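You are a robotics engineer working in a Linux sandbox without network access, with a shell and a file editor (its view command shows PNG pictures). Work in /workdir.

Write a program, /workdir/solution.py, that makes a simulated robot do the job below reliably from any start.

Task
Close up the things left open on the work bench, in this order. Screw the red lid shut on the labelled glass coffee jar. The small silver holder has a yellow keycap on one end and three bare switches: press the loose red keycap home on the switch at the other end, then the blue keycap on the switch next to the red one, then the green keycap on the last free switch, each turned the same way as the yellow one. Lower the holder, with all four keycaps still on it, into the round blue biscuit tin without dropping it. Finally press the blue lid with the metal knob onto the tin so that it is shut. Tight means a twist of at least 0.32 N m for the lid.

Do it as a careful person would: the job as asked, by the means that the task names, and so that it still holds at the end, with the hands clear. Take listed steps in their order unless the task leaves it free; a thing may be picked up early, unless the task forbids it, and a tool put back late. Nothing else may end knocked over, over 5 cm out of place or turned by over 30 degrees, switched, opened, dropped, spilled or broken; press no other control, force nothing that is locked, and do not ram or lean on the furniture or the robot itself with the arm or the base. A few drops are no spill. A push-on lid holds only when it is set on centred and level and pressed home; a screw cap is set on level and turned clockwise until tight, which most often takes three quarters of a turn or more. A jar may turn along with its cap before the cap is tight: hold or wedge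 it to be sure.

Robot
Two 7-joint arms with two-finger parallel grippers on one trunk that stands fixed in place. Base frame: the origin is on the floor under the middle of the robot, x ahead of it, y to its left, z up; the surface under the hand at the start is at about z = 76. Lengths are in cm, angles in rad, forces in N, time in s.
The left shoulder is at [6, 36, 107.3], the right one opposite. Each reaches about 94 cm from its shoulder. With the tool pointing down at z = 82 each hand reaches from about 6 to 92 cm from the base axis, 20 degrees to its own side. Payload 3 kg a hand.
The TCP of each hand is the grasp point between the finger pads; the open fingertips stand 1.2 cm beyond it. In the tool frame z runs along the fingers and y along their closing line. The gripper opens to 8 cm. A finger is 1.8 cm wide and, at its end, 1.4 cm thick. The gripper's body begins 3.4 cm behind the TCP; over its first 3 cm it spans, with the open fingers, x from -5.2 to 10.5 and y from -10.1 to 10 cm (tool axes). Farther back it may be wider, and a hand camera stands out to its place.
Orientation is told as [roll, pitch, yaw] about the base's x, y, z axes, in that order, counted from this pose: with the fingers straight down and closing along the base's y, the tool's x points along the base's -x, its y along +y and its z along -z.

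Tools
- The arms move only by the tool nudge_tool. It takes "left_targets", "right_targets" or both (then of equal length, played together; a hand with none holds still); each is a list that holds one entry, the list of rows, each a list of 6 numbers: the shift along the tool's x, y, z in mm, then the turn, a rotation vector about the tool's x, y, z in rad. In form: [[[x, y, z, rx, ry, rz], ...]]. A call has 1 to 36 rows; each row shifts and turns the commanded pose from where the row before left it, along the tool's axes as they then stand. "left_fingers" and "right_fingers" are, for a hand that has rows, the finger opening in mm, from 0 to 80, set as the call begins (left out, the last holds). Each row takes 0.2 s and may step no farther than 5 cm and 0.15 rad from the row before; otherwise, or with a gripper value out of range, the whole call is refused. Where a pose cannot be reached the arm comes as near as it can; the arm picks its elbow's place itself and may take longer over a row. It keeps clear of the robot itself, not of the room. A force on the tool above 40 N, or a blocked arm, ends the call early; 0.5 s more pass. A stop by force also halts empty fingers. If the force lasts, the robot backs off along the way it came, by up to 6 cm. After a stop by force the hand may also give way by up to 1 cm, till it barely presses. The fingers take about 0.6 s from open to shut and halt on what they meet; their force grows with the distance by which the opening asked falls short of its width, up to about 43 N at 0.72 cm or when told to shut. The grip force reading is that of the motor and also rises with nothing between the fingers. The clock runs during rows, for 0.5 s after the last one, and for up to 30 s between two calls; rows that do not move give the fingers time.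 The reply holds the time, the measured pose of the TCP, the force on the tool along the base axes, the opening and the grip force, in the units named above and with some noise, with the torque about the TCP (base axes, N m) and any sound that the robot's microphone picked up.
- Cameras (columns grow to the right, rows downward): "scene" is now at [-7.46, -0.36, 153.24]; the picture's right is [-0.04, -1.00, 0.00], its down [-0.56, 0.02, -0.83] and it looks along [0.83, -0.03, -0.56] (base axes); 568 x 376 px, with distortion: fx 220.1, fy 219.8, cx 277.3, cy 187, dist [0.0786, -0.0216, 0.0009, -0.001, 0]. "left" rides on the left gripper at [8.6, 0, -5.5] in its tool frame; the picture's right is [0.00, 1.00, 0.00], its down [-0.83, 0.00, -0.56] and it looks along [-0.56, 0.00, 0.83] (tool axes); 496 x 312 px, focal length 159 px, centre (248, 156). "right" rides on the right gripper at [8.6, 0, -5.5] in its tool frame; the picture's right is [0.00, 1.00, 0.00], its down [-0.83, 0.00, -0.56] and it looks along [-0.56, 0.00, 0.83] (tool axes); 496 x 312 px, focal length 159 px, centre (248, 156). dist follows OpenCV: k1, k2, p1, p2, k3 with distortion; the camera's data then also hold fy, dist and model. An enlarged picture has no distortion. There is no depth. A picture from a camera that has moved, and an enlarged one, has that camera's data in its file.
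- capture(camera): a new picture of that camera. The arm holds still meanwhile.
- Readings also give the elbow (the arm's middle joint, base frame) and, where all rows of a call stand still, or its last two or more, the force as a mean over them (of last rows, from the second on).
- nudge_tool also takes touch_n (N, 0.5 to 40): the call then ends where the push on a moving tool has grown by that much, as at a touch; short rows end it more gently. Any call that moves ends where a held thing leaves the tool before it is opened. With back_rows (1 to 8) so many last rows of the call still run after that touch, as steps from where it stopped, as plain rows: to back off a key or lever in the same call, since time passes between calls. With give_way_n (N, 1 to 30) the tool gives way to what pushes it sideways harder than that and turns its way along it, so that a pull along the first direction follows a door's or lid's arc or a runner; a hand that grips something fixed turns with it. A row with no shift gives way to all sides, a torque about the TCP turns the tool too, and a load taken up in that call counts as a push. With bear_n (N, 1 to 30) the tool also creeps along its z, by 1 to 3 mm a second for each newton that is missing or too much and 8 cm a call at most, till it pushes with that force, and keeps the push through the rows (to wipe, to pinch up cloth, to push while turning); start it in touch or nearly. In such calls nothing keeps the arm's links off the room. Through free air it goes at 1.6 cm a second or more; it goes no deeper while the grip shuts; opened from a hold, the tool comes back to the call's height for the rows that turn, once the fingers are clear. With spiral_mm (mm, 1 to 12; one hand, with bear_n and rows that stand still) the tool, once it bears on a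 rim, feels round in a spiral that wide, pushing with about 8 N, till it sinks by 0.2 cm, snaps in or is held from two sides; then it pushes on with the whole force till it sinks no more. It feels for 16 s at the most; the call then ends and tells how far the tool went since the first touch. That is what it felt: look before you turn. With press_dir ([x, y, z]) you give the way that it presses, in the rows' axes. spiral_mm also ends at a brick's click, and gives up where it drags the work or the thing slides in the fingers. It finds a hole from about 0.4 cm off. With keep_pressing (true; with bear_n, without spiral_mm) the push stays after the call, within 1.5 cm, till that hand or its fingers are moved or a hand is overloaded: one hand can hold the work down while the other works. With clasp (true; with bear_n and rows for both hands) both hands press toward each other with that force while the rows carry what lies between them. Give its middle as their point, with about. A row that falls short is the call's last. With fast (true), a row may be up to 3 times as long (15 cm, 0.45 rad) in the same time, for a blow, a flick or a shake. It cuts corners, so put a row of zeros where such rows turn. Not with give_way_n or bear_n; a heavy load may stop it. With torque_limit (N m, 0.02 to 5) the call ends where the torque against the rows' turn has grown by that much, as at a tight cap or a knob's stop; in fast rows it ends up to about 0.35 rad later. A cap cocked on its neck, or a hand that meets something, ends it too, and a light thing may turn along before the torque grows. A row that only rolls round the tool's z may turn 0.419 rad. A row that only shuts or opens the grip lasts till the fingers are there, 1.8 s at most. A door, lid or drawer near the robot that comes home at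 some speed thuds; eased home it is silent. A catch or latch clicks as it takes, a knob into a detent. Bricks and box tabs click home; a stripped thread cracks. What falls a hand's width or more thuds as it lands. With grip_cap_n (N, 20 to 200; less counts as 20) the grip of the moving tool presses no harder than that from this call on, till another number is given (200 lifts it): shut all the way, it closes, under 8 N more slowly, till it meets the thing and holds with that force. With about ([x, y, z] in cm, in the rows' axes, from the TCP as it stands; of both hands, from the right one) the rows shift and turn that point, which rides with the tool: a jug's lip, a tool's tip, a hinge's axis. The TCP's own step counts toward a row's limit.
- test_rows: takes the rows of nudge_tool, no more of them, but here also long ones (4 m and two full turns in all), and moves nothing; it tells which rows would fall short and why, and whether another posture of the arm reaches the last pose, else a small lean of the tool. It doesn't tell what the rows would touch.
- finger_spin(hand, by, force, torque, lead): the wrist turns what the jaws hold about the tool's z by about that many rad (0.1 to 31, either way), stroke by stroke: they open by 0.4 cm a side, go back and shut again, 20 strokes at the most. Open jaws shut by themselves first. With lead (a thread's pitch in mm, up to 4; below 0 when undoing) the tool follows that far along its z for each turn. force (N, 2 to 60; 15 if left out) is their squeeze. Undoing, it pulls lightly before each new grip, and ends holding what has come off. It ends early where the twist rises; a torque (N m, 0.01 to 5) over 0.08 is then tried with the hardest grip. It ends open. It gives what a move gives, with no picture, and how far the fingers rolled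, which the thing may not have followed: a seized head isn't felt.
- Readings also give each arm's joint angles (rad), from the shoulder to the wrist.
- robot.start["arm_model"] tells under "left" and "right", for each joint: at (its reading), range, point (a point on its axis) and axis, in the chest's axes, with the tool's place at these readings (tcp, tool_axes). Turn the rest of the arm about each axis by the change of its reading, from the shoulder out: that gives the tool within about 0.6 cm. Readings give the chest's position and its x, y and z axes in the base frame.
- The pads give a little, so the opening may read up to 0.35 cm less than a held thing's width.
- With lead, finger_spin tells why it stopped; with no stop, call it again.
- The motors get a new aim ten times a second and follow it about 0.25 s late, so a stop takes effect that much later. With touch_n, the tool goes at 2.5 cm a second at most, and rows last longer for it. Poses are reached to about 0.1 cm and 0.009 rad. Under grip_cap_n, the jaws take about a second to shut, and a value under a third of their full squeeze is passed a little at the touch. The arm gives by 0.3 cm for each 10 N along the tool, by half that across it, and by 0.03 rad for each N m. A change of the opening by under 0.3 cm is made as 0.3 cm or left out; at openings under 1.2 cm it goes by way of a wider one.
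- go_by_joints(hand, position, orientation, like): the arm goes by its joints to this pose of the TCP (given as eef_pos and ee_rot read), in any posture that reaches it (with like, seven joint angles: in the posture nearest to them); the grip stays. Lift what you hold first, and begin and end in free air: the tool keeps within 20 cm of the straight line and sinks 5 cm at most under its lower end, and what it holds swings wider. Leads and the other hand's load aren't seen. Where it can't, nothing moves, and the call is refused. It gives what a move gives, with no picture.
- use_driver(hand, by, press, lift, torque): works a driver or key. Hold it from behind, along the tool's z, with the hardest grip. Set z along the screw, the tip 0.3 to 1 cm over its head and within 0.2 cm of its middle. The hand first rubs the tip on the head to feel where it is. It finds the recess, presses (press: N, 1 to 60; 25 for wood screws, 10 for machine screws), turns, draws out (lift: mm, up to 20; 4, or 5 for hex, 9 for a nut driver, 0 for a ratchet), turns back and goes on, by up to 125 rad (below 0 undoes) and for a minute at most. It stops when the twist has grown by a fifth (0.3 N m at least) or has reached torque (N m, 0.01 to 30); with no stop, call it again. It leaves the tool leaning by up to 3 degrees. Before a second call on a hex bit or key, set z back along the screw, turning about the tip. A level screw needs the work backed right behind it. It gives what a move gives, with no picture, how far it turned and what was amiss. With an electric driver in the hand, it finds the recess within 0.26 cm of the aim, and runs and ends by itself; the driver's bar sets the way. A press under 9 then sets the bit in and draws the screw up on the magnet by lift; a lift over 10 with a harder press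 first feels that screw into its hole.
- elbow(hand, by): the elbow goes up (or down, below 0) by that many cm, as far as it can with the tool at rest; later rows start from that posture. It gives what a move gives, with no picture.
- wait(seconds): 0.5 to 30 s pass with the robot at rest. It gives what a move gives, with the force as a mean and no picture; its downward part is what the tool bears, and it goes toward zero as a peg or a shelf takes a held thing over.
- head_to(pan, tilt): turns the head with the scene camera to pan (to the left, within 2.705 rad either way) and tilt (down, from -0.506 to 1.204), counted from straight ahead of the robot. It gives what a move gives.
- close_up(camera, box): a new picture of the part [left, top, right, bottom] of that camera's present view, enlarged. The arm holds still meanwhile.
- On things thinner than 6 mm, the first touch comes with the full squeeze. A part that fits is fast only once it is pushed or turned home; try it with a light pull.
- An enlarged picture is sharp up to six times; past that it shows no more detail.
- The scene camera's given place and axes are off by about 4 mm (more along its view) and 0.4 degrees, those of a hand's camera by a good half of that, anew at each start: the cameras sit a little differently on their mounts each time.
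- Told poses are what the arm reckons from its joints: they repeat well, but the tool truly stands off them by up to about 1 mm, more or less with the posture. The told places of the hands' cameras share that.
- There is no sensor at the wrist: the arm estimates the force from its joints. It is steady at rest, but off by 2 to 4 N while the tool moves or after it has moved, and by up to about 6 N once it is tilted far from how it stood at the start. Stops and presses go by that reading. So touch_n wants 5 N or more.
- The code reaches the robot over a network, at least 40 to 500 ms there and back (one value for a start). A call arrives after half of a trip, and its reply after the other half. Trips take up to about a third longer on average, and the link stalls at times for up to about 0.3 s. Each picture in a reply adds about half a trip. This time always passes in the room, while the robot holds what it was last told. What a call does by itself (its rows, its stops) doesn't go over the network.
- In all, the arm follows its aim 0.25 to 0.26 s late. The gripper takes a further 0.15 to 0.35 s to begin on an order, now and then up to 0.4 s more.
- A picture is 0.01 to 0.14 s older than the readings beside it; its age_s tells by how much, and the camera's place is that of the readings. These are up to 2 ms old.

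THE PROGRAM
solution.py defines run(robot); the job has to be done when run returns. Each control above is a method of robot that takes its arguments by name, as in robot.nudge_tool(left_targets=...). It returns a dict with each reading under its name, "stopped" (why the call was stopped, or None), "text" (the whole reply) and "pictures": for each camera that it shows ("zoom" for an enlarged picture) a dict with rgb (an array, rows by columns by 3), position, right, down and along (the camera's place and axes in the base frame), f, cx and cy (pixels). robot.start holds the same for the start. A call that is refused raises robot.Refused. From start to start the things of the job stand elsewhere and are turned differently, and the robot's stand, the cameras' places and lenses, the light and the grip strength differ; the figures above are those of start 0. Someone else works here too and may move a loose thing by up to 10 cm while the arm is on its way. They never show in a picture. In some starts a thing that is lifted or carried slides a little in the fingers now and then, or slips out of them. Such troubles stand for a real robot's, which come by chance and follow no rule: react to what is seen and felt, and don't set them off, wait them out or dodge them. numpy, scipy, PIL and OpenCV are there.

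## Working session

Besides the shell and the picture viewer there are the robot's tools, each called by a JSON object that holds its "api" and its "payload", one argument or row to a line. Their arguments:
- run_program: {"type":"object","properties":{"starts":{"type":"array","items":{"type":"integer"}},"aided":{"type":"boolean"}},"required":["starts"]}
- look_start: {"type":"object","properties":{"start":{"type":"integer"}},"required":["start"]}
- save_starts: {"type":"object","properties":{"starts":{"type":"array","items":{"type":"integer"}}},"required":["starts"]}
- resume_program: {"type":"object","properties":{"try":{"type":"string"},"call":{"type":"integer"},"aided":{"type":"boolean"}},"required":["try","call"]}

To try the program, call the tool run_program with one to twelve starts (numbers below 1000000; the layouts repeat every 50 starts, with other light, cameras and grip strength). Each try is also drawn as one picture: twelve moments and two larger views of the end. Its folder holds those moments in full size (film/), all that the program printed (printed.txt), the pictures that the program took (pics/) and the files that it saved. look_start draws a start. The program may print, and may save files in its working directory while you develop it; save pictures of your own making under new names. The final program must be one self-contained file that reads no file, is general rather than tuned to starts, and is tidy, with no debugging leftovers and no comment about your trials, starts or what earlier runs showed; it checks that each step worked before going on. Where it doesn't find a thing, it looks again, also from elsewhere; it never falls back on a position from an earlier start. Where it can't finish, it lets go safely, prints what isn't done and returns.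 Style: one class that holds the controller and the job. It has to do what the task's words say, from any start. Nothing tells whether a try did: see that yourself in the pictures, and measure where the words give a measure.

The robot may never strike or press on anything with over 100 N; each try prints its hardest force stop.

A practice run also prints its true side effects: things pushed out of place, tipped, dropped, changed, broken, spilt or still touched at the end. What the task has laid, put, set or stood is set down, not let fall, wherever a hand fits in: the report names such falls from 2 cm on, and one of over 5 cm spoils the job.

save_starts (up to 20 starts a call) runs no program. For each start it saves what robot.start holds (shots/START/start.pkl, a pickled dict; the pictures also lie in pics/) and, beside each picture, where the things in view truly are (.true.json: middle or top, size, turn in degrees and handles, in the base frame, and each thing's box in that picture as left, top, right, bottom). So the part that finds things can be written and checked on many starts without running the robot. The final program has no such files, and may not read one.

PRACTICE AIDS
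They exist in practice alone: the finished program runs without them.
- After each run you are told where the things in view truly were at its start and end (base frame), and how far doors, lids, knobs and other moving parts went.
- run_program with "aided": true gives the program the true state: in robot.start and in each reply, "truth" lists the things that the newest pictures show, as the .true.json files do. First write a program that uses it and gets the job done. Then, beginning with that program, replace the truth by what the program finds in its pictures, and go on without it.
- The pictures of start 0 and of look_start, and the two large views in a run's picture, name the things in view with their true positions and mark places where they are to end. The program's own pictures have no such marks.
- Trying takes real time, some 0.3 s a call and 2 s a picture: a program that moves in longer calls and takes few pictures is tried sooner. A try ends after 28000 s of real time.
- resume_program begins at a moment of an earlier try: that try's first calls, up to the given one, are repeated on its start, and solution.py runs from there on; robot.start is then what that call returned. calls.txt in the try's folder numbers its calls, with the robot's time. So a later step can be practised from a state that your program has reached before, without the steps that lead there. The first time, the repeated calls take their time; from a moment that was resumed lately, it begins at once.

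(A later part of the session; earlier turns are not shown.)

```bash
cd /workdir; for d in $(ls -d runs/* | tail -2); do echo $d; cat $d/log.txt; done
```

```text
runs/015_start0
table 77.23 [-2.8, 2.5, 9.8]
-0.05 (14,) z 77.25 F 4.1 S 2.0 0.0 -0.3 77.34 | gap 2.0 0.1 below 1.08 tilt 0 0.0
-0.05 (14,) z 77.23 F 3.0  1.65 12.8 3.0 77.23 | gap 1.65 12.7 below 0.57 tilt 12 0.0
-0.05 (13,) z 77.24 F 5.1  1.62 16.0 5.4 77.24 | gap 1.62 16.6 below 0.75 tilt 5 -1.0
-0.05 (13,) z 77.23 F 4.9  1.62 17.0 3.8 77.23 | gap 1.62 16.5 below 0.78 tilt 7 0.0
-0.05 (12,) z 77.25 F 5.2  1.59 21.3 6.7 77.3 | gap 1.39 13.2 below 1.34 tilt 0 0.0
-0.05 (12,) z 77.23 F 4.5  1.54 19.3 7.9 77.43 | gap 1.39 14.4 below 1.33 tilt 0 0.0
-0.05 (10,) z 77.25 F 1.5  1.57 34.0 1.8 77.28 | gap 1.57 33.7 below 0.72 tilt 6 0.0
-0.05 (10,) z 77.23 F 4.6 S 2.2 0.7 2.0 77.24 | gap 2.2 0.1 below 1.2 tilt 0 0.0
-0.05 (19, 13) z 77.25 F 2.3  1.62 16.9 2.8 77.24 | gap 1.62 16.7 below 0.68 tilt 6 0.0
-0.05 (19, 13) z 77.24 F 2.4  1.62 17.1 3.1 77.23 | gap 1.62 16.9 below 0.64 tilt 3 0.0
-0.05 (17.5, 13.5) z 77.24 F 2.3  1.62 16.5 3.3 77.24 | gap 1.62 16.2 below 0.76 tilt 0 0.0
-0.05 (17.5, 13.5) z 77.25 F 2.2  1.62 16.8 3.6 77.24 | gap 1.62 16.4 below 0.77 tilt 0 0.0
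-0.05 (17.5, 14, 10) z 77.27 F 3.1  1.57 38.9 2.9 77.25 | gap 1.57 38.8 below 0.7 tilt 1 0.0
-0.05 (17.5, 14, 10) z 77.24 F 2.4  1.59 33.8 4.0 77.27 | gap 1.59 33.7 below 0.71 tilt 1 0.0
0.05 (14,) z 77.25 F 2.1  1.59 8.5 2.6 77.41 | gap 1.59 8.9 below 0.94 tilt 0 0.0
0.05 (14,) z 77.28 F 0.2  1.62 12.8 0.3 77.27 | gap 1.62 12.3 below 0.71 tilt 2 0.0
0.05 (13,) z 77.25 F -0.3  1.62 16.6 -0.4 77.25 | gap 1.62 16.5 below 0.63 tilt 6 0.0
0.05 (13,) z 77.25 F 0.4  1.62 17.4 2.1 77.28 | gap 1.62 16.7 below 0.74 tilt 5 0.0
0.05 (12,) z 77.25 F 1.3  1.59 20.9 1.8 77.29 | gap 1.62 21.1 below 0.73 tilt 5 0.0
0.05 (12,) z 77.26 F 0.7  1.59 25.2 0.2 77.26 | gap 1.59 25.3 below 0.6 tilt 10 0.0
0.05 (10,) z 77.26 F 2.1  1.57 34.0 1.2 77.27 | gap 1.57 34.2 below 0.7 tilt 5 -1.0
0.05 (10,) z 77.27 F 0.8  1.57 34.3 3.4 77.3 | gap 1.57 33.9 below 0.71 tilt 6 1.0
0.05 (19, 13) z 77.24 F 2.5  1.62 17.3 0.4 77.24 | gap 1.62 17.1 below 0.59 tilt 8 1.0
0.05 (19, 13) z 77.26 F 1.4  1.62 17.0 0.6 77.26 | gap 1.62 17.3 below 0.72 tilt 2 0.0
0.05 (17.5, 13.5) z 77.25 F -0.4  1.62 17.6 -0.6 77.25 | gap 1.62 17.1 below 0.74 tilt 3 0.0
0.05 (17.5, 13.5) z 77.25 F 0.7  1.62 16.4 -0.2 77.25 | gap 1.62 17.0 below 0.73 tilt 3 0.0
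0.05 (17.5, 14, 10) z 77.25 F 0.1  1.57 39.9 -0.3 77.25 | gap 1.57 39.3 below 0.73 tilt 3 0.0
0.05 (17.5, 14, 10) z 77.26 F 0.8  1.59 31.0 1.0 77.26 | gap 1.59 30.9 below 0.63 tilt 5 0.0
0.15 (14,) z 77.31 F 1.0  1.62 13.3 0.9 77.34 | gap 1.62 12.5 below 0.76 tilt 9 0.0
0.15 (14,) z 77.27 F 1.0  1.65 13.0 1.2 77.32 | gap 1.65 12.7 below 0.7 tilt 11 1.0
0.15 (13,) z 77.33 F 0.3  1.54 12.4 4.1 77.48 | gap 1.45 8.6 below 1.24 tilt 0 1.0
0.15 (13,) z 77.29 F -0.9  1.62 16.4 -0.9 77.28 | gap 1.62 16.7 below 0.73 tilt 4 0.0
0.15 (12,) z 77.31 F -0.2  1.59 24.6 -0.1 77.26 | gap 1.59 25.4 below 0.71 tilt 2 0.0
0.15 (12,) z 77.27 F 0.2  1.51 16.2 4.8 77.55 | gap 1.42 12.6 below 1.31 tilt 0 0.0
0.15 (10,) z 77.28 F 0.9  1.57 34.1 1.2 77.27 | gap 1.57 34.4 below 0.64 tilt 6 0.0
0.15 (10,) z 77.26 F 2.1  1.59 33.8 1.0 77.26 | gap 1.59 33.9 below 0.73 tilt 1 0.0
0.15 (19, 13) z 77.24 F 0.8  1.62 16.5 2.0 77.29 | gap 1.62 16.9 below 0.71 tilt 7 0.0
0.15 (19, 13) z 77.25 F -0.9  1.62 16.7 -1.5 77.26 | gap 1.62 17.1 below 0.69 tilt 3 0.0
0.15 (17.5, 13.5) z 77.26 F 0.1  1.51 12.3 5.0 77.56 | gap 1.48 5.4 below 1.26 tilt 0 0.0
0.15 (17.5, 13.5) z 77.25 F 1.2  1.62 16.4 2.9 77.29 | gap 1.62 16.3 below 0.75 tilt 5 0.0
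0.15 (17.5, 14, 10) z 77.23 F 1.2  1.57 39.9 3.8 77.24 | gap 1.57 39.6 below 0.75 tilt 0 0.0
0.15 (17.5, 14, 10) z 77.25 F 1.3  1.59 33.9 2.1 77.23 | gap 1.57 34.0 below 0.57 tilt 9 0.0
runs/015_start2
table 77.19 [-2.5, 0.2, 5.4]
-0.05 (14,) z 77.2 F 1.3  1.63 9.0 3.6 77.2 | gap 1.63 9.3 below 0.66 tilt 6 0.0
-0.05 (14,) z 77.19 F 4.3 S 1.58 4.0 6.7 77.48 | gap 2.05 0.0 below 0.9 tilt 0 0.0
-0.05 (13,) z 77.19 F 7.0  1.63 12.8 5.7 77.21 | gap 1.63 12.6 below 0.62 tilt 8 -1.0
-0.05 (13,) z 77.2 F 7.7 S 1.63 12.4 1.9 77.2 | gap 1.63 11.9 below 0.59 tilt 7 0.0
-0.05 (12,) z 77.18 F 4.3  1.61 15.3 5.2 77.22 | gap 1.61 16.0 below 0.65 tilt 7 0.0
-0.05 (12,) z 77.21 F 2.5  1.61 15.8 3.3 77.26 | gap 1.61 15.9 below 0.64 tilt 6 0.0
-0.05 (10,) z 77.2 F 1.9  1.58 19.4 3.4 77.27 | gap 1.58 20.1 below 0.82 tilt 0 0.0
-0.05 (10,) z 77.18 F 2.6  1.58 20.4 5.7 77.3 | gap 1.58 20.7 below 0.83 tilt 0 0.0
-0.05 (19, 13) z 77.2 F 1.3  1.63 13.1 1.0 77.2 | gap 1.63 12.3 below 0.72 tilt 2 1.0
-0.05 (19, 13) z 77.21 F 0.5  1.63 12.6 0.5 77.21 | gap 1.63 12.1 below 0.61 tilt 2 1.0
-0.05 (17.5, 13.5) z 77.21 F 0.1  1.63 12.6 -0.1 77.21 | gap 1.63 12.9 below 0.75 tilt 0 0.0
-0.05 (17.5, 13.5) z 77.21 F 0.5  1.63 13.1 0.6 77.21 | gap 1.63 12.3 below 0.75 tilt 0 0.0
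-0.05 (17.5, 14, 10) z 77.24 F 0.9  1.56 23.4 4.9 77.31 | gap 0.97 0.0 below 1.63 tilt 0 0.0
-0.05 (17.5, 14, 10) z 77.2 F 3.7  1.61 22.5 3.3 77.2 | gap 1.61 22.7 below 0.71 tilt 0 0.0
0.05 (14,) z 77.21 F 0.8  1.63 9.1 0.7 77.23 | gap 1.63 9.4 below 0.65 tilt 8 0.0
0.05 (14,) z 77.21 F 0.5  1.63 8.4 2.9 77.32 | gap 1.63 8.7 below 0.71 tilt 8 0.0
0.05 (13,) z 77.2 F 2.1  1.58 12.2 5.6 77.32 | gap 1.58 11.4 below 0.9 tilt 0 0.0
0.05 (13,) z 77.18 F 0.8  1.61 13.2 1.8 77.25 | gap 1.61 12.6 below 0.8 tilt 0 0.0
0.05 (12,) z 77.19 F 2.6  1.61 15.3 4.3 77.19 | gap 1.61 15.6 below 0.69 tilt 2 0.0
0.05 (12,) z 77.18 F 3.8  1.61 15.5 3.2 77.2 | gap 1.61 15.6 below 0.61 tilt 5 0.0
0.05 (10,) z 77.19 F 5.0  1.6 24.7 4.9 77.19 | gap 1.6 24.7 below 0.56 tilt 9 0.0
0.05 (10,) z 77.2 F 3.8  1.6 24.7 3.5 77.21 | gap 1.6 25.0 below 0.62 tilt 6 0.0
0.05 (19, 13) z 77.19 F 5.4  1.63 12.4 5.3 77.19 | gap 1.63 12.5 below 0.69 tilt 2 0.0
0.05 (19, 13) z 77.2 F 6.7  1.61 12.7 4.6 77.19 | gap 1.63 12.5 below 0.62 tilt 6 0.0
0.05 (17.5, 13.5) z 77.18 F 6.4 S 1.63 12.4 1.2 77.18 | gap 1.63 12.9 below 0.49 tilt 10 0.0
0.05 (17.5, 13.5) z 77.17 F 1.8  1.56 9.3 2.6 77.42 | gap 1.46 4.7 below 1.27 tilt 0 0.0
0.05 (17.5, 14, 10) z 77.21 F 1.7  1.6 22.7 0.7 77.21 | gap 1.6 22.9 below 0.57 tilt 9 0.0
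0.05 (17.5, 14, 10) z 77.19 F 1.4  1.54 18.7 2.6 77.39 | gap 0.95 0.1 below 1.63 tilt 0 0.0
0.15 (14,) z 77.28 F 2.6  1.58 8.3 3.2 77.37 | gap 1.48 5.5 below 1.18 tilt 0 1.0
0.15 (14,) z 77.28 F 1.6  1.6 7.1 2.9 77.36 | gap 1.5 4.1 below 1.14 tilt 0 0.0
0.15 (13,) z 77.27 F 0.0  1.54 9.5 2.9 77.47 | gap 1.46 6.5 below 1.22 tilt 0 0.0
0.15 (13,) z 77.25 F 0.3  1.54 9.3 3.6 77.48 | gap 1.46 6.4 below 1.22 tilt 0 0.0
0.15 (12,) z 77.26 F 1.2  1.5 10.8 4.7 77.54 | gap 1.43 8.8 below 1.28 tilt 0 0.0
0.15 (12,) z 77.21 F 2.2  1.5 11.7 4.1 77.54 | gap 1.41 8.8 below 1.32 tilt 0 0.0
0.15 (10,) z 77.27 F 2.4  1.44 18.1 4.2 77.66 | gap 1.35 15.5 below 1.39 tilt 0 0.0
0.15 (10,) z 78.09 F 13.6  1.08 1.8 17.3 78.08 | gap 1.06 1.2 below 1.61 tilt 0 -2.0
0.15 (19, 13) z 77.25 F 1.9  1.56 9.0 2.0 77.4 | gap 1.48 7.0 below 1.17 tilt 0 0.0
0.15 (19, 13) z 77.23 F 0.5  1.63 12.2 0.6 77.23 | gap 1.63 12.6 below 0.6 tilt 7 0.0
0.15 (17.5, 13.5) z 77.23 F 1.8  1.58 7.5 3.8 77.43 | gap 1.48 5.3 below 1.17 tilt 0 0.0
0.15 (17.5, 13.5) z 77.2 F 0.8  1.6 8.0 3.1 77.36 | gap 1.48 5.0 below 1.18 tilt 0 0.0
0.15 (17.5, 14, 10) z 77.25 F 0.2  1.46 18.1 5.6 77.58 | gap 1.37 14.5 below 1.36 tilt 0 0.0
0.15 (17.5, 14, 10) z 77.19 F -0.5  1.43 20.6 7.6 77.67 | gap 1.35 15.5 below 1.44 tilt 0 0.0
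```

```bash
cd /workdir; ls; cat lib.py; cat kin.py; cat rect.py; cat tr.py; cat mont.py; cat last.sh lg.sh; ls runs | tail -5
```

```text
__pycache__
kin.py
last.sh
lg.sh
lib.py
mont.py
pics
rect.py
runs
shots
solution.py
start0
tr.py
import numpy as np, cv2, os, pickle, json
from scipy.spatial.transform import Rotation as Rot
np.set_printoptions(precision=3,suppress=True,linewidth=200)
def print(*a):
    with open('log.txt' if os.path.exists('printed.txt') else '/dev/stdout','a') as f: f.write(' '.join(str(x) for x in a)+'\n')
R0=np.diag([-1.,1,-1])
def Rz(a): return Rot.from_rotvec([0,0,a]).as_matrix()
def Ry(a): return Rot.from_rotvec([0,a,0]).as_matrix()
def Rx(a): return Rot.from_rotvec([a,0,0]).as_matrix()
def down(yaw): return Rz(yaw)@R0
def rows(p,R,p1,R1,step=3,turn=.12):
    rv=Rot.from_matrix(R.T@R1).as_rotvec()
    n=int(max(1,np.ceil(np.linalg.norm(p1-p)/step),np.ceil(np.linalg.norm(rv)/turn)))
    out=[]
    for i in range(n):
        Ri=R@Rot.from_rotvec(rv*i/n).as_matrix()
        out.append([*(Ri.T@(p1-p)/n*10),*(rv/n)])
    return [[float(x) for x in r] for r in out]
def project(pic,P):
    P=np.asarray(P,float)-pic['position']
    x,y,z=P@pic['right'],P@pic['down'],P@pic['along']
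    x,y=x/z,y/z
    if 'dist' in pic:
        k1,k2,p1,p2,k3=pic['dist'];r=x*x+y*y;g=1+k1*r+k2*r*r+k3*r**3
        x,y=x*g+2*p1*x*y+p2*(r+2*x*x),y*g+p1*(r+2*y*y)+2*p2*x*y
    return np.stack([pic['cx']+pic['f']*x,pic['cy']+pic.get('fy',pic['f'])*y],-1)
class Dev:
    def __init__(s,robot):
        s.robot=robot; s.r=dict(robot.start); s.n=0; s.pics={}
    def call(s,name,**kw):
        r=getattr(s.robot,name)(**kw)
        s.r.update(r); s.last=r
        return r
    def pose(s,h): return np.array(s.r[h+'_eef_pos']), Rot.from_euler('xyz',s.r[h+'_ee_rot']).as_matrix()@R0
    def show(s,h,tag=''):
        r=s.r
        extra=[l for l in s.last['text'].split('\n') if not l.startswith(('stops so far','left_','right_','chest','head','clock','left joints','right joints'))]
        print(tag,r['clock'],h,r[h+'_eef_pos'],r[h+'_ee_rot'],'F',r[h+'_contact_force'],'T',r[h+'_torque'],'gap',r[h+'_finger_gap'],r[h+'_grasp_force'],'stop',(s.last['stopped'] or '')[:60],[e[:200] for e in extra if e!=s.last['stopped']])
    def move(s,h,p1=None,R1=None,fingers=None,step=3,turn=.12,tag='',hold=0,**kw):
        p,R=s.pose(h)
        p1=p if p1 is None else np.array(p1,float); R1=R if R1 is None else R1
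        rs=rows(p,R,p1,R1,step,turn)+[[0.]*6]*hold
        if fingers is not None: kw[h+'_fingers']=fingers
        for i in range(0,len(rs),36):
            r=s.call('nudge_tool',**{h+'_targets':[rs[i:i+36]]},**kw)
            if r['stopped']: break
        s.show(h,tag)
        return r
    def rel(s,h,rs,fingers=None,tag='',**kw):
        if fingers is not None: kw[h+'_fingers']=fingers
        r=s.call('nudge_tool',**{h+'_targets':[[[float(x) for x in q] for q in rs]]},**kw); s.show(h,tag); return r
    def grip(s,h,mm,n=1,**kw): return s.rel(h,[[0]*6]*n,fingers=mm,tag='grip',**kw)
    def keep(s,pic,name):
        pic=dict(pic); pic['state']={k:v for k,v in s.r.items() if k not in('pictures','arm_model','text')}
        pickle.dump(pic,open(name+'.pkl','wb')); cv2.imwrite(name+'.png',pic['rgb'][...,::-1]); return pic
    def cap(s,c,name=None):
        pic=s.call('capture',camera=c)['pictures'][c]; s.pics[c]=pic
        return s.keep(pic,name) if name else pic
    def zoom(s,c,P,half,name=None):
        pic=s.cap(c)
        u,v=project(pic,P); d=(np.asarray(P)-pic['position'])@pic['along']
        H,W=pic['rgb'].shape[:2]
        h=max(half*pic['f']/d,H/12); w=h*W/H
        box=[int(max(0,u-w)),int(max(0,v-h)),int(min(W,u+w)),int(min(H,v+h))]
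        z=s.call('close_up',camera=c,box=box)['pictures']['zoom']
        return s.keep(z,name) if name else z
    def truth(s,name):
        for t in s.r.get('truth',[]):
            n=t['name']
            if n=='lid': n='lid_red' if t['size'][0]<12 else 'lid_blue'
            if n==name: return t
    def head(s,P):
        d=np.array(P,float)-[-8,0,152]
        s.call('head_to',pan=float(np.arctan2(d[1],d[0])),tilt=float(min(1.2,np.arctan2(-d[2],np.hypot(d[0],d[1])))))
    def tr(s,*names):
        for n in names:
            t=s.truth(n)
            print('      ',n,t and (t['centre'],t.get('yaw'),t.get('tilt'),t.get('foot_top_z')))
    def fine(s,h,p1,R1,n=3):
        for i in range(n):
            p,R=s.pose(h)
            if np.linalg.norm(p-p1)<.025 and np.linalg.norm(Rot.from_matrix(R.T@R1).as_rotvec())<.004: break
            s.move(h,p1,R1,tag='fine',hold=1)
class Dev2(Dev):
    def __init__(s,robot):
        super().__init__(robot); s.cmd={h:s.pose(h) for h in('left','right')}; s.quiet=False
    def show(s,h,tag=''):
        if not s.quiet: super().show(h,tag)
    def go(s,h,p1=None,R1=None,fingers=None,step=3,turn=.12,tag='',hold=0,**kw):
        p,R=s.cmd[h]
        p1=p if p1 is None else np.array(p1,float); R1=R if R1 is None else R1
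        rs=rows(p,R,p1,R1,step,turn)+[[0.]*6]*hold
        if fingers is not None: kw[h+'_fingers']=fingers
        for i in range(0,len(rs),36):
            r=s.call('nudge_tool',**{h+'_targets':[rs[i:i+36]]},**kw)
            if r['stopped']: break
        s.cmd[h]=s.pose(h) if r['stopped'] else (p1,R1)
        s.show(h,tag)
        return r
    def by(s,h,dp,**kw): return s.go(h,s.cmd[h][0]+dp,**kw)
    def settle(s,h,p1,tol=.04,n=3):
        for i in range(n):
            e=s.pose(h)[0]-p1
            if np.linalg.norm(e[:2])<tol: break
            s.by(h,-.6*e*[1,1,0],tag='settle')
    def sync(s,h): s.cmd[h]=s.pose(h)
    def heard(s): return [l for l in s.last['text'].split('\n') if l.startswith('heard')]
from lib import *
from scipy.optimize import least_squares
st=pickle.load(open('/workdir/shots/0/start.pkl','rb'))
CH=np.array(st['chest position'])
def fk(h,q):
    m=st['arm_model'][h]
    R=np.eye(3);t=np.zeros(3);pts=[];axs=[]
    for a,p,q0,qi in zip(m['axis'],m['point'],m['at'],q):
        a=np.array(a)/np.linalg.norm(a);p=np.array(p)
        pts.append(R@p+t+CH);axs.append(R@a)
        Ri=Rot.from_rotvec(a*(qi-q0)).as_matrix()
        t=R@(p-Ri@p)+t;R=R@Ri
    return R@np.array(m['tcp'])+t+CH,R@np.array(m['tool_axes']).T,np.array(pts),np.array(axs)
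def ik(h,p,R,q0):
    rg=np.array(st['arm_model'][h]['range'])
    def f(q):
        P,Q,_,_=fk(h,q)
        return np.r_[P-p,20*Rot.from_matrix(R.T@Q).as_rotvec(),.02*(q-q0)]
    s=least_squares(f,np.clip(q0,rg[:,0]+.11,rg[:,1]-.11),bounds=(rg[:,0]+.1,rg[:,1]-.1))
    return s.x,np.linalg.norm(s.fun[:6])
def side(yaw,pitch,up=True):
    z=np.array([np.cos(yaw)*np.cos(pitch),np.sin(yaw)*np.cos(pitch),-np.sin(pitch)])
    x=np.array([0,0,1.])-z*z[2];x/=np.linalg.norm(x)
    if not up:x=-x
    return np.array([x,np.cross(z,x),z]).T
from lib import *
def rectify(pic,o,ex,ey,w,h,ppc,grid=1):
    xs=(np.arange(int(w*ppc))+.5)/ppc-w/2; ys=h/2-(np.arange(int(h*ppc))+.5)/ppc
    X,Y=np.meshgrid(xs,ys)
    P=np.array(o)+X[...,None]*np.array(ex)+Y[...,None]*np.array(ey)
    uv=project(pic,P).astype(np.float32)-0.5
    im=cv2.remap(pic['rgb'],uv[...,0],uv[...,1],cv2.INTER_CUBIC)
    im=(255*(im/255.)**.6).astype(np.uint8)
    if grid:
        for k in range(-int(w/2),int(w/2)+1):
            x=int((k+w/2)*ppc); cv2.line(im,(x,0),(x,im.shape[0]),(0,255,255) if k%5 else (255,0,0),1) if k%grid==0 else 0
        for k in range(-int(h/2),int(h/2)+1):
            y=int((h/2-k)*ppc); cv2.line(im,(0,y),(im.shape[1],y),(0,255,255) if k%5 else (255,0,0),1) if k%grid==0 else 0
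    return im
def L(f): return pickle.load(open(f,'rb'))
import json,glob,pickle,sys
def truth(s):
    out={}
    for c in ['scene','left','right']:
        for t in json.load(open(f'shots/{s}/pics/000_{c}.true.json'))['things']:
            n=t['name']
            if n=='lid': n='lid_red' if t['size'][0]<12 else 'lid_blue'
            out.setdefault(n,t)
    return out
if __name__=='__main__':
  for s in range(30):
    T=truth(s); st=pickle.load(open(f'shots/{s}/start.pkl','rb'))
    print('---',s,st['left_eef_pos'],st['right_eef_pos'],st['chest position'],st['head pan, tilt'])
    for n in ['coffee jar','lid_red','biscuit tin','lid_blue','keycap holder','yellow keycap','red keycap','blue keycap','green keycap']:
        t=T.get(n)
        print('   ',n, t and (t['centre'],t['size'],t['yaw']))
    print('    other',[(n,t['centre']) for n,t in T.items() if 'size' in t and n not in ['coffee jar','lid_red','biscuit tin','lid_blue','keycap holder','yellow keycap','red keycap','blue keycap','green keycap']])
import sys
from PIL import Image
def mont(files,out='/tmp/m.png',cols=2,scale=1):
    ims=[Image.open(f).convert('RGB') for f in files]
    ims=[i.resize((int(i.width*scale),int(i.height*scale)),Image.LANCZOS) for i in ims]
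    w=max(i.width for i in ims);h=max(i.height for i in ims)
    W=Image.new('RGB',(w*cols,h*((len(ims)+cols-1)//cols)))
    for k,i in enumerate(ims): W.paste(i,(w*(k%cols),h*(k//cols)))
    W.save(out)
if __name__=='__main__':
    mont(sys.argv[3:],cols=int(sys.argv[1]),scale=float(sys.argv[2]))
d=$(ls -d /workdir/runs/* | tail -1); echo $d
cd $(sh /workdir/last.sh); sed -e 's/T \[[^]]*\]//' -e 's/stop  \[\]//' log.txt | cut -c1-${1:-220}
014_start0
014_start1
014_start2
015_start0
015_start2
```

```bash
cd /workdir; cat solution.py; cat shots/0/pics/*scene*.true.json | head -150
```

```text
import sys; sys.path.insert(0,'/workdir')
from kin import *
def run(robot):
    d=Dev2(robot); d.quiet=True
    d.go('right',[55,-35,106],down(0))
    d.go('left',[69,20,98],down(0),fingers=26)
    d.go('left',[69,20,82],down(0)); d.cap('left')
    d.go('left',[69,20,77.7]); d.go('left',[69,20,76.9],step=.1,hold=2); zt=d.pose('left')[0][2]; print('table',zt,d.r['left_contact_force']); d.go('left',[69,20,78])
    for dz in (-.05,.05,.15):
        for ops in ((14,),(13,),(12,),(10,),(19,13),(17.5,13.5),(17.5,14,10)):
          for rep in range(2):
            t=d.truth('red keycap'); c=np.array(t['centre']); R=down(np.radians(t['yaw']))
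            d.go('left',[*c[:2],77.7],R)
            d.go('left',[*c[:2],zt+dz],R,step=.15,hold=2); z=d.pose('left')[0][2]; F=d.r['left_contact_force'][2]
            st=''
            for op in ops: d.go('left',fingers=op,hold=2); st+='S' if d.last['stopped'] else ''
            s1=(d.r['left_finger_gap'],d.r['left_grasp_force'],d.r['left_contact_force'][2],d.pose('left')[0][2])
            d.go('left',[*c[:2],77.7],step=.25,hold=10)
            t=d.truth('red keycap')
            print(dz,ops,'z',z,'F',F,st,*s1,'| gap',d.r['left_finger_gap'],d.r['left_grasp_force'],'below',round(d.pose('left')[0][2]-t['centre'][2],2),'tilt',t['tilt'],t['yaw'])
            if d.r['left_grasp_force']>2: d.go('left',[69,20,77.3],down(0),step=.5)
            d.go('left',fingers=26,hold=1); d.by('left',[0,0,.6])
{"time_s": 0.0, "things": [{"name": "coffee jar", "centre": [53.9, 33.1, 84.1], "size": [8.0, 8.0, 16.3], "yaw": 173.0, "tilt": 0, "foot_top_z": [76.0, 92.3], "box": [174, 224, 202, 266]}, {"name": "keycap holder", "centre": [71.3, 8.0, 77.0], "size": [12.0, 4.2, 2.0], "yaw": -10.0, "tilt": 0, "foot_top_z": [76.0, 77.9], "box": [248, 216, 261, 235]}, {"name": "biscuit tin", "centre": [70.0, -17.0, 80.2], "size": [19.6, 19.6, 8.5], "yaw": -90.0, "tilt": 0, "foot_top_z": [76.0, 84.5], "box": [286, 201, 329, 242]}, {"name": "lid", "centre": [49.0, 24.0, 77.3], "size": [6.6, 6.5, 2.6], "yaw": -90.0, "tilt": 0, "foot_top_z": [76.0, 78.6], "box": [202, 256, 220, 275]}, {"name": "lid", "centre": [50.5, -6.0, 77.7], "size": [20.2, 20.2, 3.4], "yaw": -90.0, "tilt": 0, "foot_top_z": [76.0, 79.4], "handles": [[50.5, -6.0, 78.9]], "box": [262, 241, 311, 285]}, {"name": "blue keycap", "centre": [61.0, 20.0, 76.5], "size": [1.7, 1.7, 1.0], "yaw": 0.0, "tilt": 0, "foot_top_z": [76.0, 76.9]}, {"name":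 "spare direction pad", "centre": [58.1, -47.1, 80.3], "handles": [[58.1, -47.1, 80.5]], "moves": "slides", "axis": [0.0, 0.0, -1.0], "now": -0.0, "shut_open": [0.0, 0.2]}, {"name": "spare blue thumb stick", "centre": [57.2, -49.0, 81.1], "handles": [[57.2, -49.0, 81.4]], "moves": "turns", "axis": [0.0, 1.0, 0.0], "pivot": [57.2, -49.0, 79.4], "now": 0.0, "shut_open": [0.0, 22.0]}, {"name": "green keycap", "centre": [69.0, 0.0, 76.5], "size": [1.7, 1.7, 1.0], "yaw": 0.0, "tilt": 0, "foot_top_z": [76.0, 76.9]}, {"name": "spare back bumper", "centre": [60.5, -48.0, 79.8], "handles": [[60.9, -48.0, 79.8]], "moves": "slides", "axis": [-1.0, 0.0, 0.0], "now": -0.0, "shut_open": [0.0, 0.1]}, {"name": "red keycap", "centre": [69.0, 20.0, 76.5], "size": [1.7, 1.7, 1.0], "yaw": 0.0, "tilt": 0, "foot_top_z": [76.0, 76.9]}, {"name": "game controller", "centre": [55.9, -52.0, 78.2], "size": [15.5, 10.0, 4.3], "yaw": -90.0, "tilt": 0, "foot_top_z": [76.0, 80.3], "box": [374, 235, 416, 258]}, {"name": "spare orange thumb stick", "centre": [57.2, -54.7, 81.1], "handles": [[57.2, -54.7, 81.4]], "moves": "turns", "axis": [0.0, 1.0, 0.0], "pivot": [57.2, -54.7, 79.4], "now": 0.0, "shut_open": [0.0, 22.0]}, {"name": "test button", "centre": [75.0, 36.2, 78.1], "handles": [[75.0, 36.2, 78.4]], "moves": "slides", "axis": [0.0, 0.0, -1.0], "now": -0.0, "shut_open": [0.0, 0.2]}, {"name": "cell tester", "centre": [75.0, 34.0, 77.8], "size": [9.0, 11.0, 3.7], "yaw": -90.0, "tilt": 0, "foot_top_z": [76.0, 79.7], "box": [190, 212, 214, 230]}, {"name": "yellow keycap", "centre": [75.1, 7.3, 78.5], "size": [1.7, 1.7, 1.0], "yaw": -10.0, "tilt": 0, "foot_top_z": [78.0, 78.9]}]}
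```

View /workdir/start0/pics/000_scene.png

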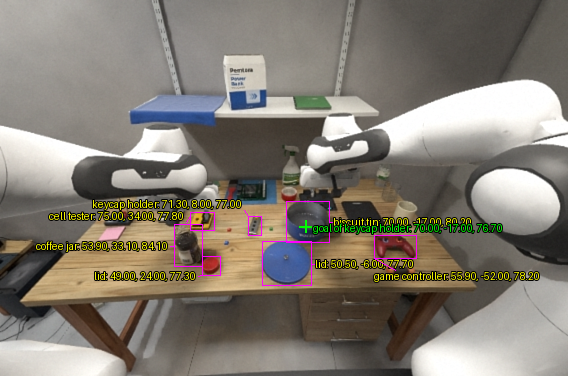

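```bash
cd /workdir; cat runs/015_start0/log.txt | cut -c1-200; echo; cat runs/015_start2/log.txt | cut -c1-200 | head -50; ls runs; ls runs/014_start0
```

```text
table 77.23 [-2.8, 2.5, 9.8]
-0.05 (14,) z 77.25 F 4.1 S 2.0 0.0 -0.3 77.34 | gap 2.0 0.1 below 1.08 tilt 0 0.0
-0.05 (14,) z 77.23 F 3.0  1.65 12.8 3.0 77.23 | gap 1.65 12.7 below 0.57 tilt 12 0.0
-0.05 (13,) z 77.24 F 5.1  1.62 16.0 5.4 77.24 | gap 1.62 16.6 below 0.75 tilt 5 -1.0
-0.05 (13,) z 77.23 F 4.9  1.62 17.0 3.8 77.23 | gap 1.62 16.5 below 0.78 tilt 7 0.0
-0.05 (12,) z 77.25 F 5.2  1.59 21.3 6.7 77.3 | gap 1.39 13.2 below 1.34 tilt 0 0.0
-0.05 (12,) z 77.23 F 4.5  1.54 19.3 7.9 77.43 | gap 1.39 14.4 below 1.33 tilt 0 0.0
-0.05 (10,) z 77.25 F 1.5  1.57 34.0 1.8 77.28 | gap 1.57 33.7 below 0.72 tilt 6 0.0
-0.05 (10,) z 77.23 F 4.6 S 2.2 0.7 2.0 77.24 | gap 2.2 0.1 below 1.2 tilt 0 0.0
-0.05 (19, 13) z 77.25 F 2.3  1.62 16.9 2.8 77.24 | gap 1.62 16.7 below 0.68 tilt 6 0.0
-0.05 (19, 13) z 77.24 F 2.4  1.62 17.1 3.1 77.23 | gap 1.62 16.9 below 0.64 tilt 3 0.0
-0.05 (17.5, 13.5) z 77.24 F 2.3  1.62 16.5 3.3 77.24 | gap 1.62 16.2 below 0.76 tilt 0 0.0
-0.05 (17.5, 13.5) z 77.25 F 2.2  1.62 16.8 3.6 77.24 | gap 1.62 16.4 below 0.77 tilt 0 0.0
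-0.05 (17.5, 14, 10) z 77.27 F 3.1  1.57 38.9 2.9 77.25 | gap 1.57 38.8 below 0.7 tilt 1 0.0
-0.05 (17.5, 14, 10) z 77.24 F 2.4  1.59 33.8 4.0 77.27 | gap 1.59 33.7 below 0.71 tilt 1 0.0
0.05 (14,) z 77.25 F 2.1  1.59 8.5 2.6 77.41 | gap 1.59 8.9 below 0.94 tilt 0 0.0
0.05 (14,) z 77.28 F 0.2  1.62 12.8 0.3 77.27 | gap 1.62 12.3 below 0.71 tilt 2 0.0
0.05 (13,) z 77.25 F -0.3  1.62 16.6 -0.4 77.25 | gap 1.62 16.5 below 0.63 tilt 6 0.0
0.05 (13,) z 77.25 F 0.4  1.62 17.4 2.1 77.28 | gap 1.62 16.7 below 0.74 tilt 5 0.0
0.05 (12,) z 77.25 F 1.3  1.59 20.9 1.8 77.29 | gap 1.62 21.1 below 0.73 tilt 5 0.0
0.05 (12,) z 77.26 F 0.7  1.59 25.2 0.2 77.26 | gap 1.59 25.3 below 0.6 tilt 10 0.0
0.05 (10,) z 77.26 F 2.1  1.57 34.0 1.2 77.27 | gap 1.57 34.2 below 0.7 tilt 5 -1.0
0.05 (10,) z 77.27 F 0.8  1.57 34.3 3.4 77.3 | gap 1.57 33.9 below 0.71 tilt 6 1.0
0.05 (19, 13) z 77.24 F 2.5  1.62 17.3 0.4 77.24 | gap 1.62 17.1 below 0.59 tilt 8 1.0
0.05 (19, 13) z 77.26 F 1.4  1.62 17.0 0.6 77.26 | gap 1.62 17.3 below 0.72 tilt 2 0.0
0.05 (17.5, 13.5) z 77.25 F -0.4  1.62 17.6 -0.6 77.25 | gap 1.62 17.1 below 0.74 tilt 3 0.0
0.05 (17.5, 13.5) z 77.25 F 0.7  1.62 16.4 -0.2 77.25 | gap 1.62 17.0 below 0.73 tilt 3 0.0
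0.05 (17.5, 14, 10) z 77.25 F 0.1  1.57 39.9 -0.3 77.25 | gap 1.57 39.3 below 0.73 tilt 3 0.0
0.05 (17.5, 14, 10) z 77.26 F 0.8  1.59 31.0 1.0 77.26 | gap 1.59 30.9 below 0.63 tilt 5 0.0
0.15 (14,) z 77.31 F 1.0  1.62 13.3 0.9 77.34 | gap 1.62 12.5 below 0.76 tilt 9 0.0
0.15 (14,) z 77.27 F 1.0  1.65 13.0 1.2 77.32 | gap 1.65 12.7 below 0.7 tilt 11 1.0
0.15 (13,) z 77.33 F 0.3  1.54 12.4 4.1 77.48 | gap 1.45 8.6 below 1.24 tilt 0 1.0
0.15 (13,) z 77.29 F -0.9  1.62 16.4 -0.9 77.28 | gap 1.62 16.7 below 0.73 tilt 4 0.0
0.15 (12,) z 77.31 F -0.2  1.59 24.6 -0.1 77.26 | gap 1.59 25.4 below 0.71 tilt 2 0.0
0.15 (12,) z 77.27 F 0.2  1.51 16.2 4.8 77.55 | gap 1.42 12.6 below 1.31 tilt 0 0.0
0.15 (10,) z 77.28 F 0.9  1.57 34.1 1.2 77.27 | gap 1.57 34.4 below 0.64 tilt 6 0.0
0.15 (10,) z 77.26 F 2.1  1.59 33.8 1.0 77.26 | gap 1.59 33.9 below 0.73 tilt 1 0.0
0.15 (19, 13) z 77.24 F 0.8  1.62 16.5 2.0 77.29 | gap 1.62 16.9 below 0.71 tilt 7 0.0
0.15 (19, 13) z 77.25 F -0.9  1.62 16.7 -1.5 77.26 | gap 1.62 17.1 below 0.69 tilt 3 0.0
0.15 (17.5, 13.5) z 77.26 F 0.1  1.51 12.3 5.0 77.56 | gap 1.48 5.4 below 1.26 tilt 0 0.0
0.15 (17.5, 13.5) z 77.25 F 1.2  1.62 16.4 2.9 77.29 | gap 1.62 16.3 below 0.75 tilt 5 0.0
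0.15 (17.5, 14, 10) z 77.23 F 1.2  1.57 39.9 3.8 77.24 | gap 1.57 39.6 below 0.75 tilt 0 0.0
0.15 (17.5, 14, 10) z 77.25 F 1.3  1.59 33.9 2.1 77.23 | gap 1.57 34.0 below 0.57 tilt 9 0.0

table 77.19 [-2.5, 0.2, 5.4]
-0.05 (14,) z 77.2 F 1.3  1.63 9.0 3.6 77.2 | gap 1.63 9.3 below 0.66 tilt 6 0.0
-0.05 (14,) z 77.19 F 4.3 S 1.58 4.0 6.7 77.48 | gap 2.05 0.0 below 0.9 tilt 0 0.0
-0.05 (13,) z 77.19 F 7.0  1.63 12.8 5.7 77.21 | gap 1.63 12.6 below 0.62 tilt 8 -1.0
-0.05 (13,) z 77.2 F 7.7 S 1.63 12.4 1.9 77.2 | gap 1.63 11.9 below 0.59 tilt 7 0.0
-0.05 (12,) z 77.18 F 4.3  1.61 15.3 5.2 77.22 | gap 1.61 16.0 below 0.65 tilt 7 0.0
-0.05 (12,) z 77.21 F 2.5  1.61 15.8 3.3 77.26 | gap 1.61 15.9 below 0.64 tilt 6 0.0
-0.05 (10,) z 77.2 F 1.9  1.58 19.4 3.4 77.27 | gap 1.58 20.1 below 0.82 tilt 0 0.0
-0.05 (10,) z 77.18 F 2.6  1.58 20.4 5.7 77.3 | gap 1.58 20.7 below 0.83 tilt 0 0.0
-0.05 (19, 13) z 77.2 F 1.3  1.63 13.1 1.0 77.2 | gap 1.63 12.3 below 0.72 tilt 2 1.0
-0.05 (19, 13) z 77.21 F 0.5  1.63 12.6 0.5 77.21 | gap 1.63 12.1 below 0.61 tilt 2 1.0
-0.05 (17.5, 13.5) z 77.21 F 0.1  1.63 12.6 -0.1 77.21 | gap 1.63 12.9 below 0.75 tilt 0 0.0
-0.05 (17.5, 13.5) z 77.21 F 0.5  1.63 13.1 0.6 77.21 | gap 1.63 12.3 below 0.75 tilt 0 0.0
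-0.05 (17.5, 14, 10) z 77.24 F 0.9  1.56 23.4 4.9 77.31 | gap 0.97 0.0 below 1.63 tilt 0 0.0
-0.05 (17.5, 14, 10) z 77.2 F 3.7  1.61 22.5 3.3 77.2 | gap 1.61 22.7 below 0.71 tilt 0 0.0
0.05 (14,) z 77.21 F 0.8  1.63 9.1 0.7 77.23 | gap 1.63 9.4 below 0.65 tilt 8 0.0
0.05 (14,) z 77.21 F 0.5  1.63 8.4 2.9 77.32 | gap 1.63 8.7 below 0.71 tilt 8 0.0
0.05 (13,) z 77.2 F 2.1  1.58 12.2 5.6 77.32 | gap 1.58 11.4 below 0.9 tilt 0 0.0
0.05 (13,) z 77.18 F 0.8  1.61 13.2 1.8 77.25 | gap 1.61 12.6 below 0.8 tilt 0 0.0
0.05 (12,) z 77.19 F 2.6  1.61 15.3 4.3 77.19 | gap 1.61 15.6 below 0.69 tilt 2 0.0
0.05 (12,) z 77.18 F 3.8  1.61 15.5 3.2 77.2 | gap 1.61 15.6 below 0.61 tilt 5 0.0
0.05 (10,) z 77.19 F 5.0  1.6 24.7 4.9 77.19 | gap 1.6 24.7 below 0.56 tilt 9 0.0
0.05 (10,) z 77.2 F 3.8  1.6 24.7 3.5 77.21 | gap 1.6 25.0 below 0.62 tilt 6 0.0
0.05 (19, 13) z 77.19 F 5.4  1.63 12.4 5.3 77.19 | gap 1.63 12.5 below 0.69 tilt 2 0.0
0.05 (19, 13) z 77.2 F 6.7  1.61 12.7 4.6 77.19 | gap 1.63 12.5 below 0.62 tilt 6 0.0
0.05 (17.5, 13.5) z 77.18 F 6.4 S 1.63 12.4 1.2 77.18 | gap 1.63 12.9 below 0.49 tilt 10 0.0
0.05 (17.5, 13.5) z 77.17 F 1.8  1.56 9.3 2.6 77.42 | gap 1.46 4.7 below 1.27 tilt 0 0.0
0.05 (17.5, 14, 10) z 77.21 F 1.7  1.6 22.7 0.7 77.21 | gap 1.6 22.9 below 0.57 tilt 9 0.0
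0.05 (17.5, 14, 10) z 77.19 F 1.4  1.54 18.7 2.6 77.39 | gap 0.95 0.1 below 1.63 tilt 0 0.0
0.15 (14,) z 77.28 F 2.6  1.58 8.3 3.2 77.37 | gap 1.48 5.5 below 1.18 tilt 0 1.0
0.15 (14,) z 77.28 F 1.6  1.6 7.1 2.9 77.36 | gap 1.5 4.1 below 1.14 tilt 0 0.0
0.15 (13,) z 77.27 F 0.0  1.54 9.5 2.9 77.47 | gap 1.46 6.5 below 1.22 tilt 0 0.0
0.15 (13,) z 77.25 F 0.3  1.54 9.3 3.6 77.48 | gap 1.46 6.4 below 1.22 tilt 0 0.0
0.15 (12,) z 77.26 F 1.2  1.5 10.8 4.7 77.54 | gap 1.43 8.8 below 1.28 tilt 0 0.0
0.15 (12,) z 77.21 F 2.2  1.5 11.7 4.1 77.54 | gap 1.41 8.8 below 1.32 tilt 0 0.0
0.15 (10,) z 77.27 F 2.4  1.44 18.1 4.2 77.66 | gap 1.35 15.5 below 1.39 tilt 0 0.0
0.15 (10,) z 78.09 F 13.6  1.08 1.8 17.3 78.08 | gap 1.06 1.2 below 1.61 tilt 0 -2.0
0.15 (19, 13) z 77.25 F 1.9  1.56 9.0 2.0 77.4 | gap 1.48 7.0 below 1.17 tilt 0 0.0
0.15 (19, 13) z 77.23 F 0.5  1.63 12.2 0.6 77.23 | gap 1.63 12.6 below 0.6 tilt 7 0.0
0.15 (17.5, 13.5) z 77.23 F 1.8  1.58 7.5 3.8 77.43 | gap 1.48 5.3 below 1.17 tilt 0 0.0
0.15 (17.5, 13.5) z 77.2 F 0.8  1.6 8.0 3.1 77.36 | gap 1.48 5.0 below 1.18 tilt 0 0.0
0.15 (17.5, 14, 10) z 77.25 F 0.2  1.46 18.1 5.6 77.58 | gap 1.37 14.5 below 1.36 tilt 0 0.0
0.15 (17.5, 14, 10) z 77.19 F -0.5  1.43 20.6 7.6 77.67 | gap 1.35 15.5 below 1.44 tilt 0 0.0
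003_start0
004_start0
005_start0
006_start0
007_start0
008_start0
009_start0
010_start1
011_start0
012_start1
013_start1
014_start0
014_start1
014_start2
015_start0
015_start2
calls.txt
film
film.png
log.txt
pics
printed.txt
solution.py
```

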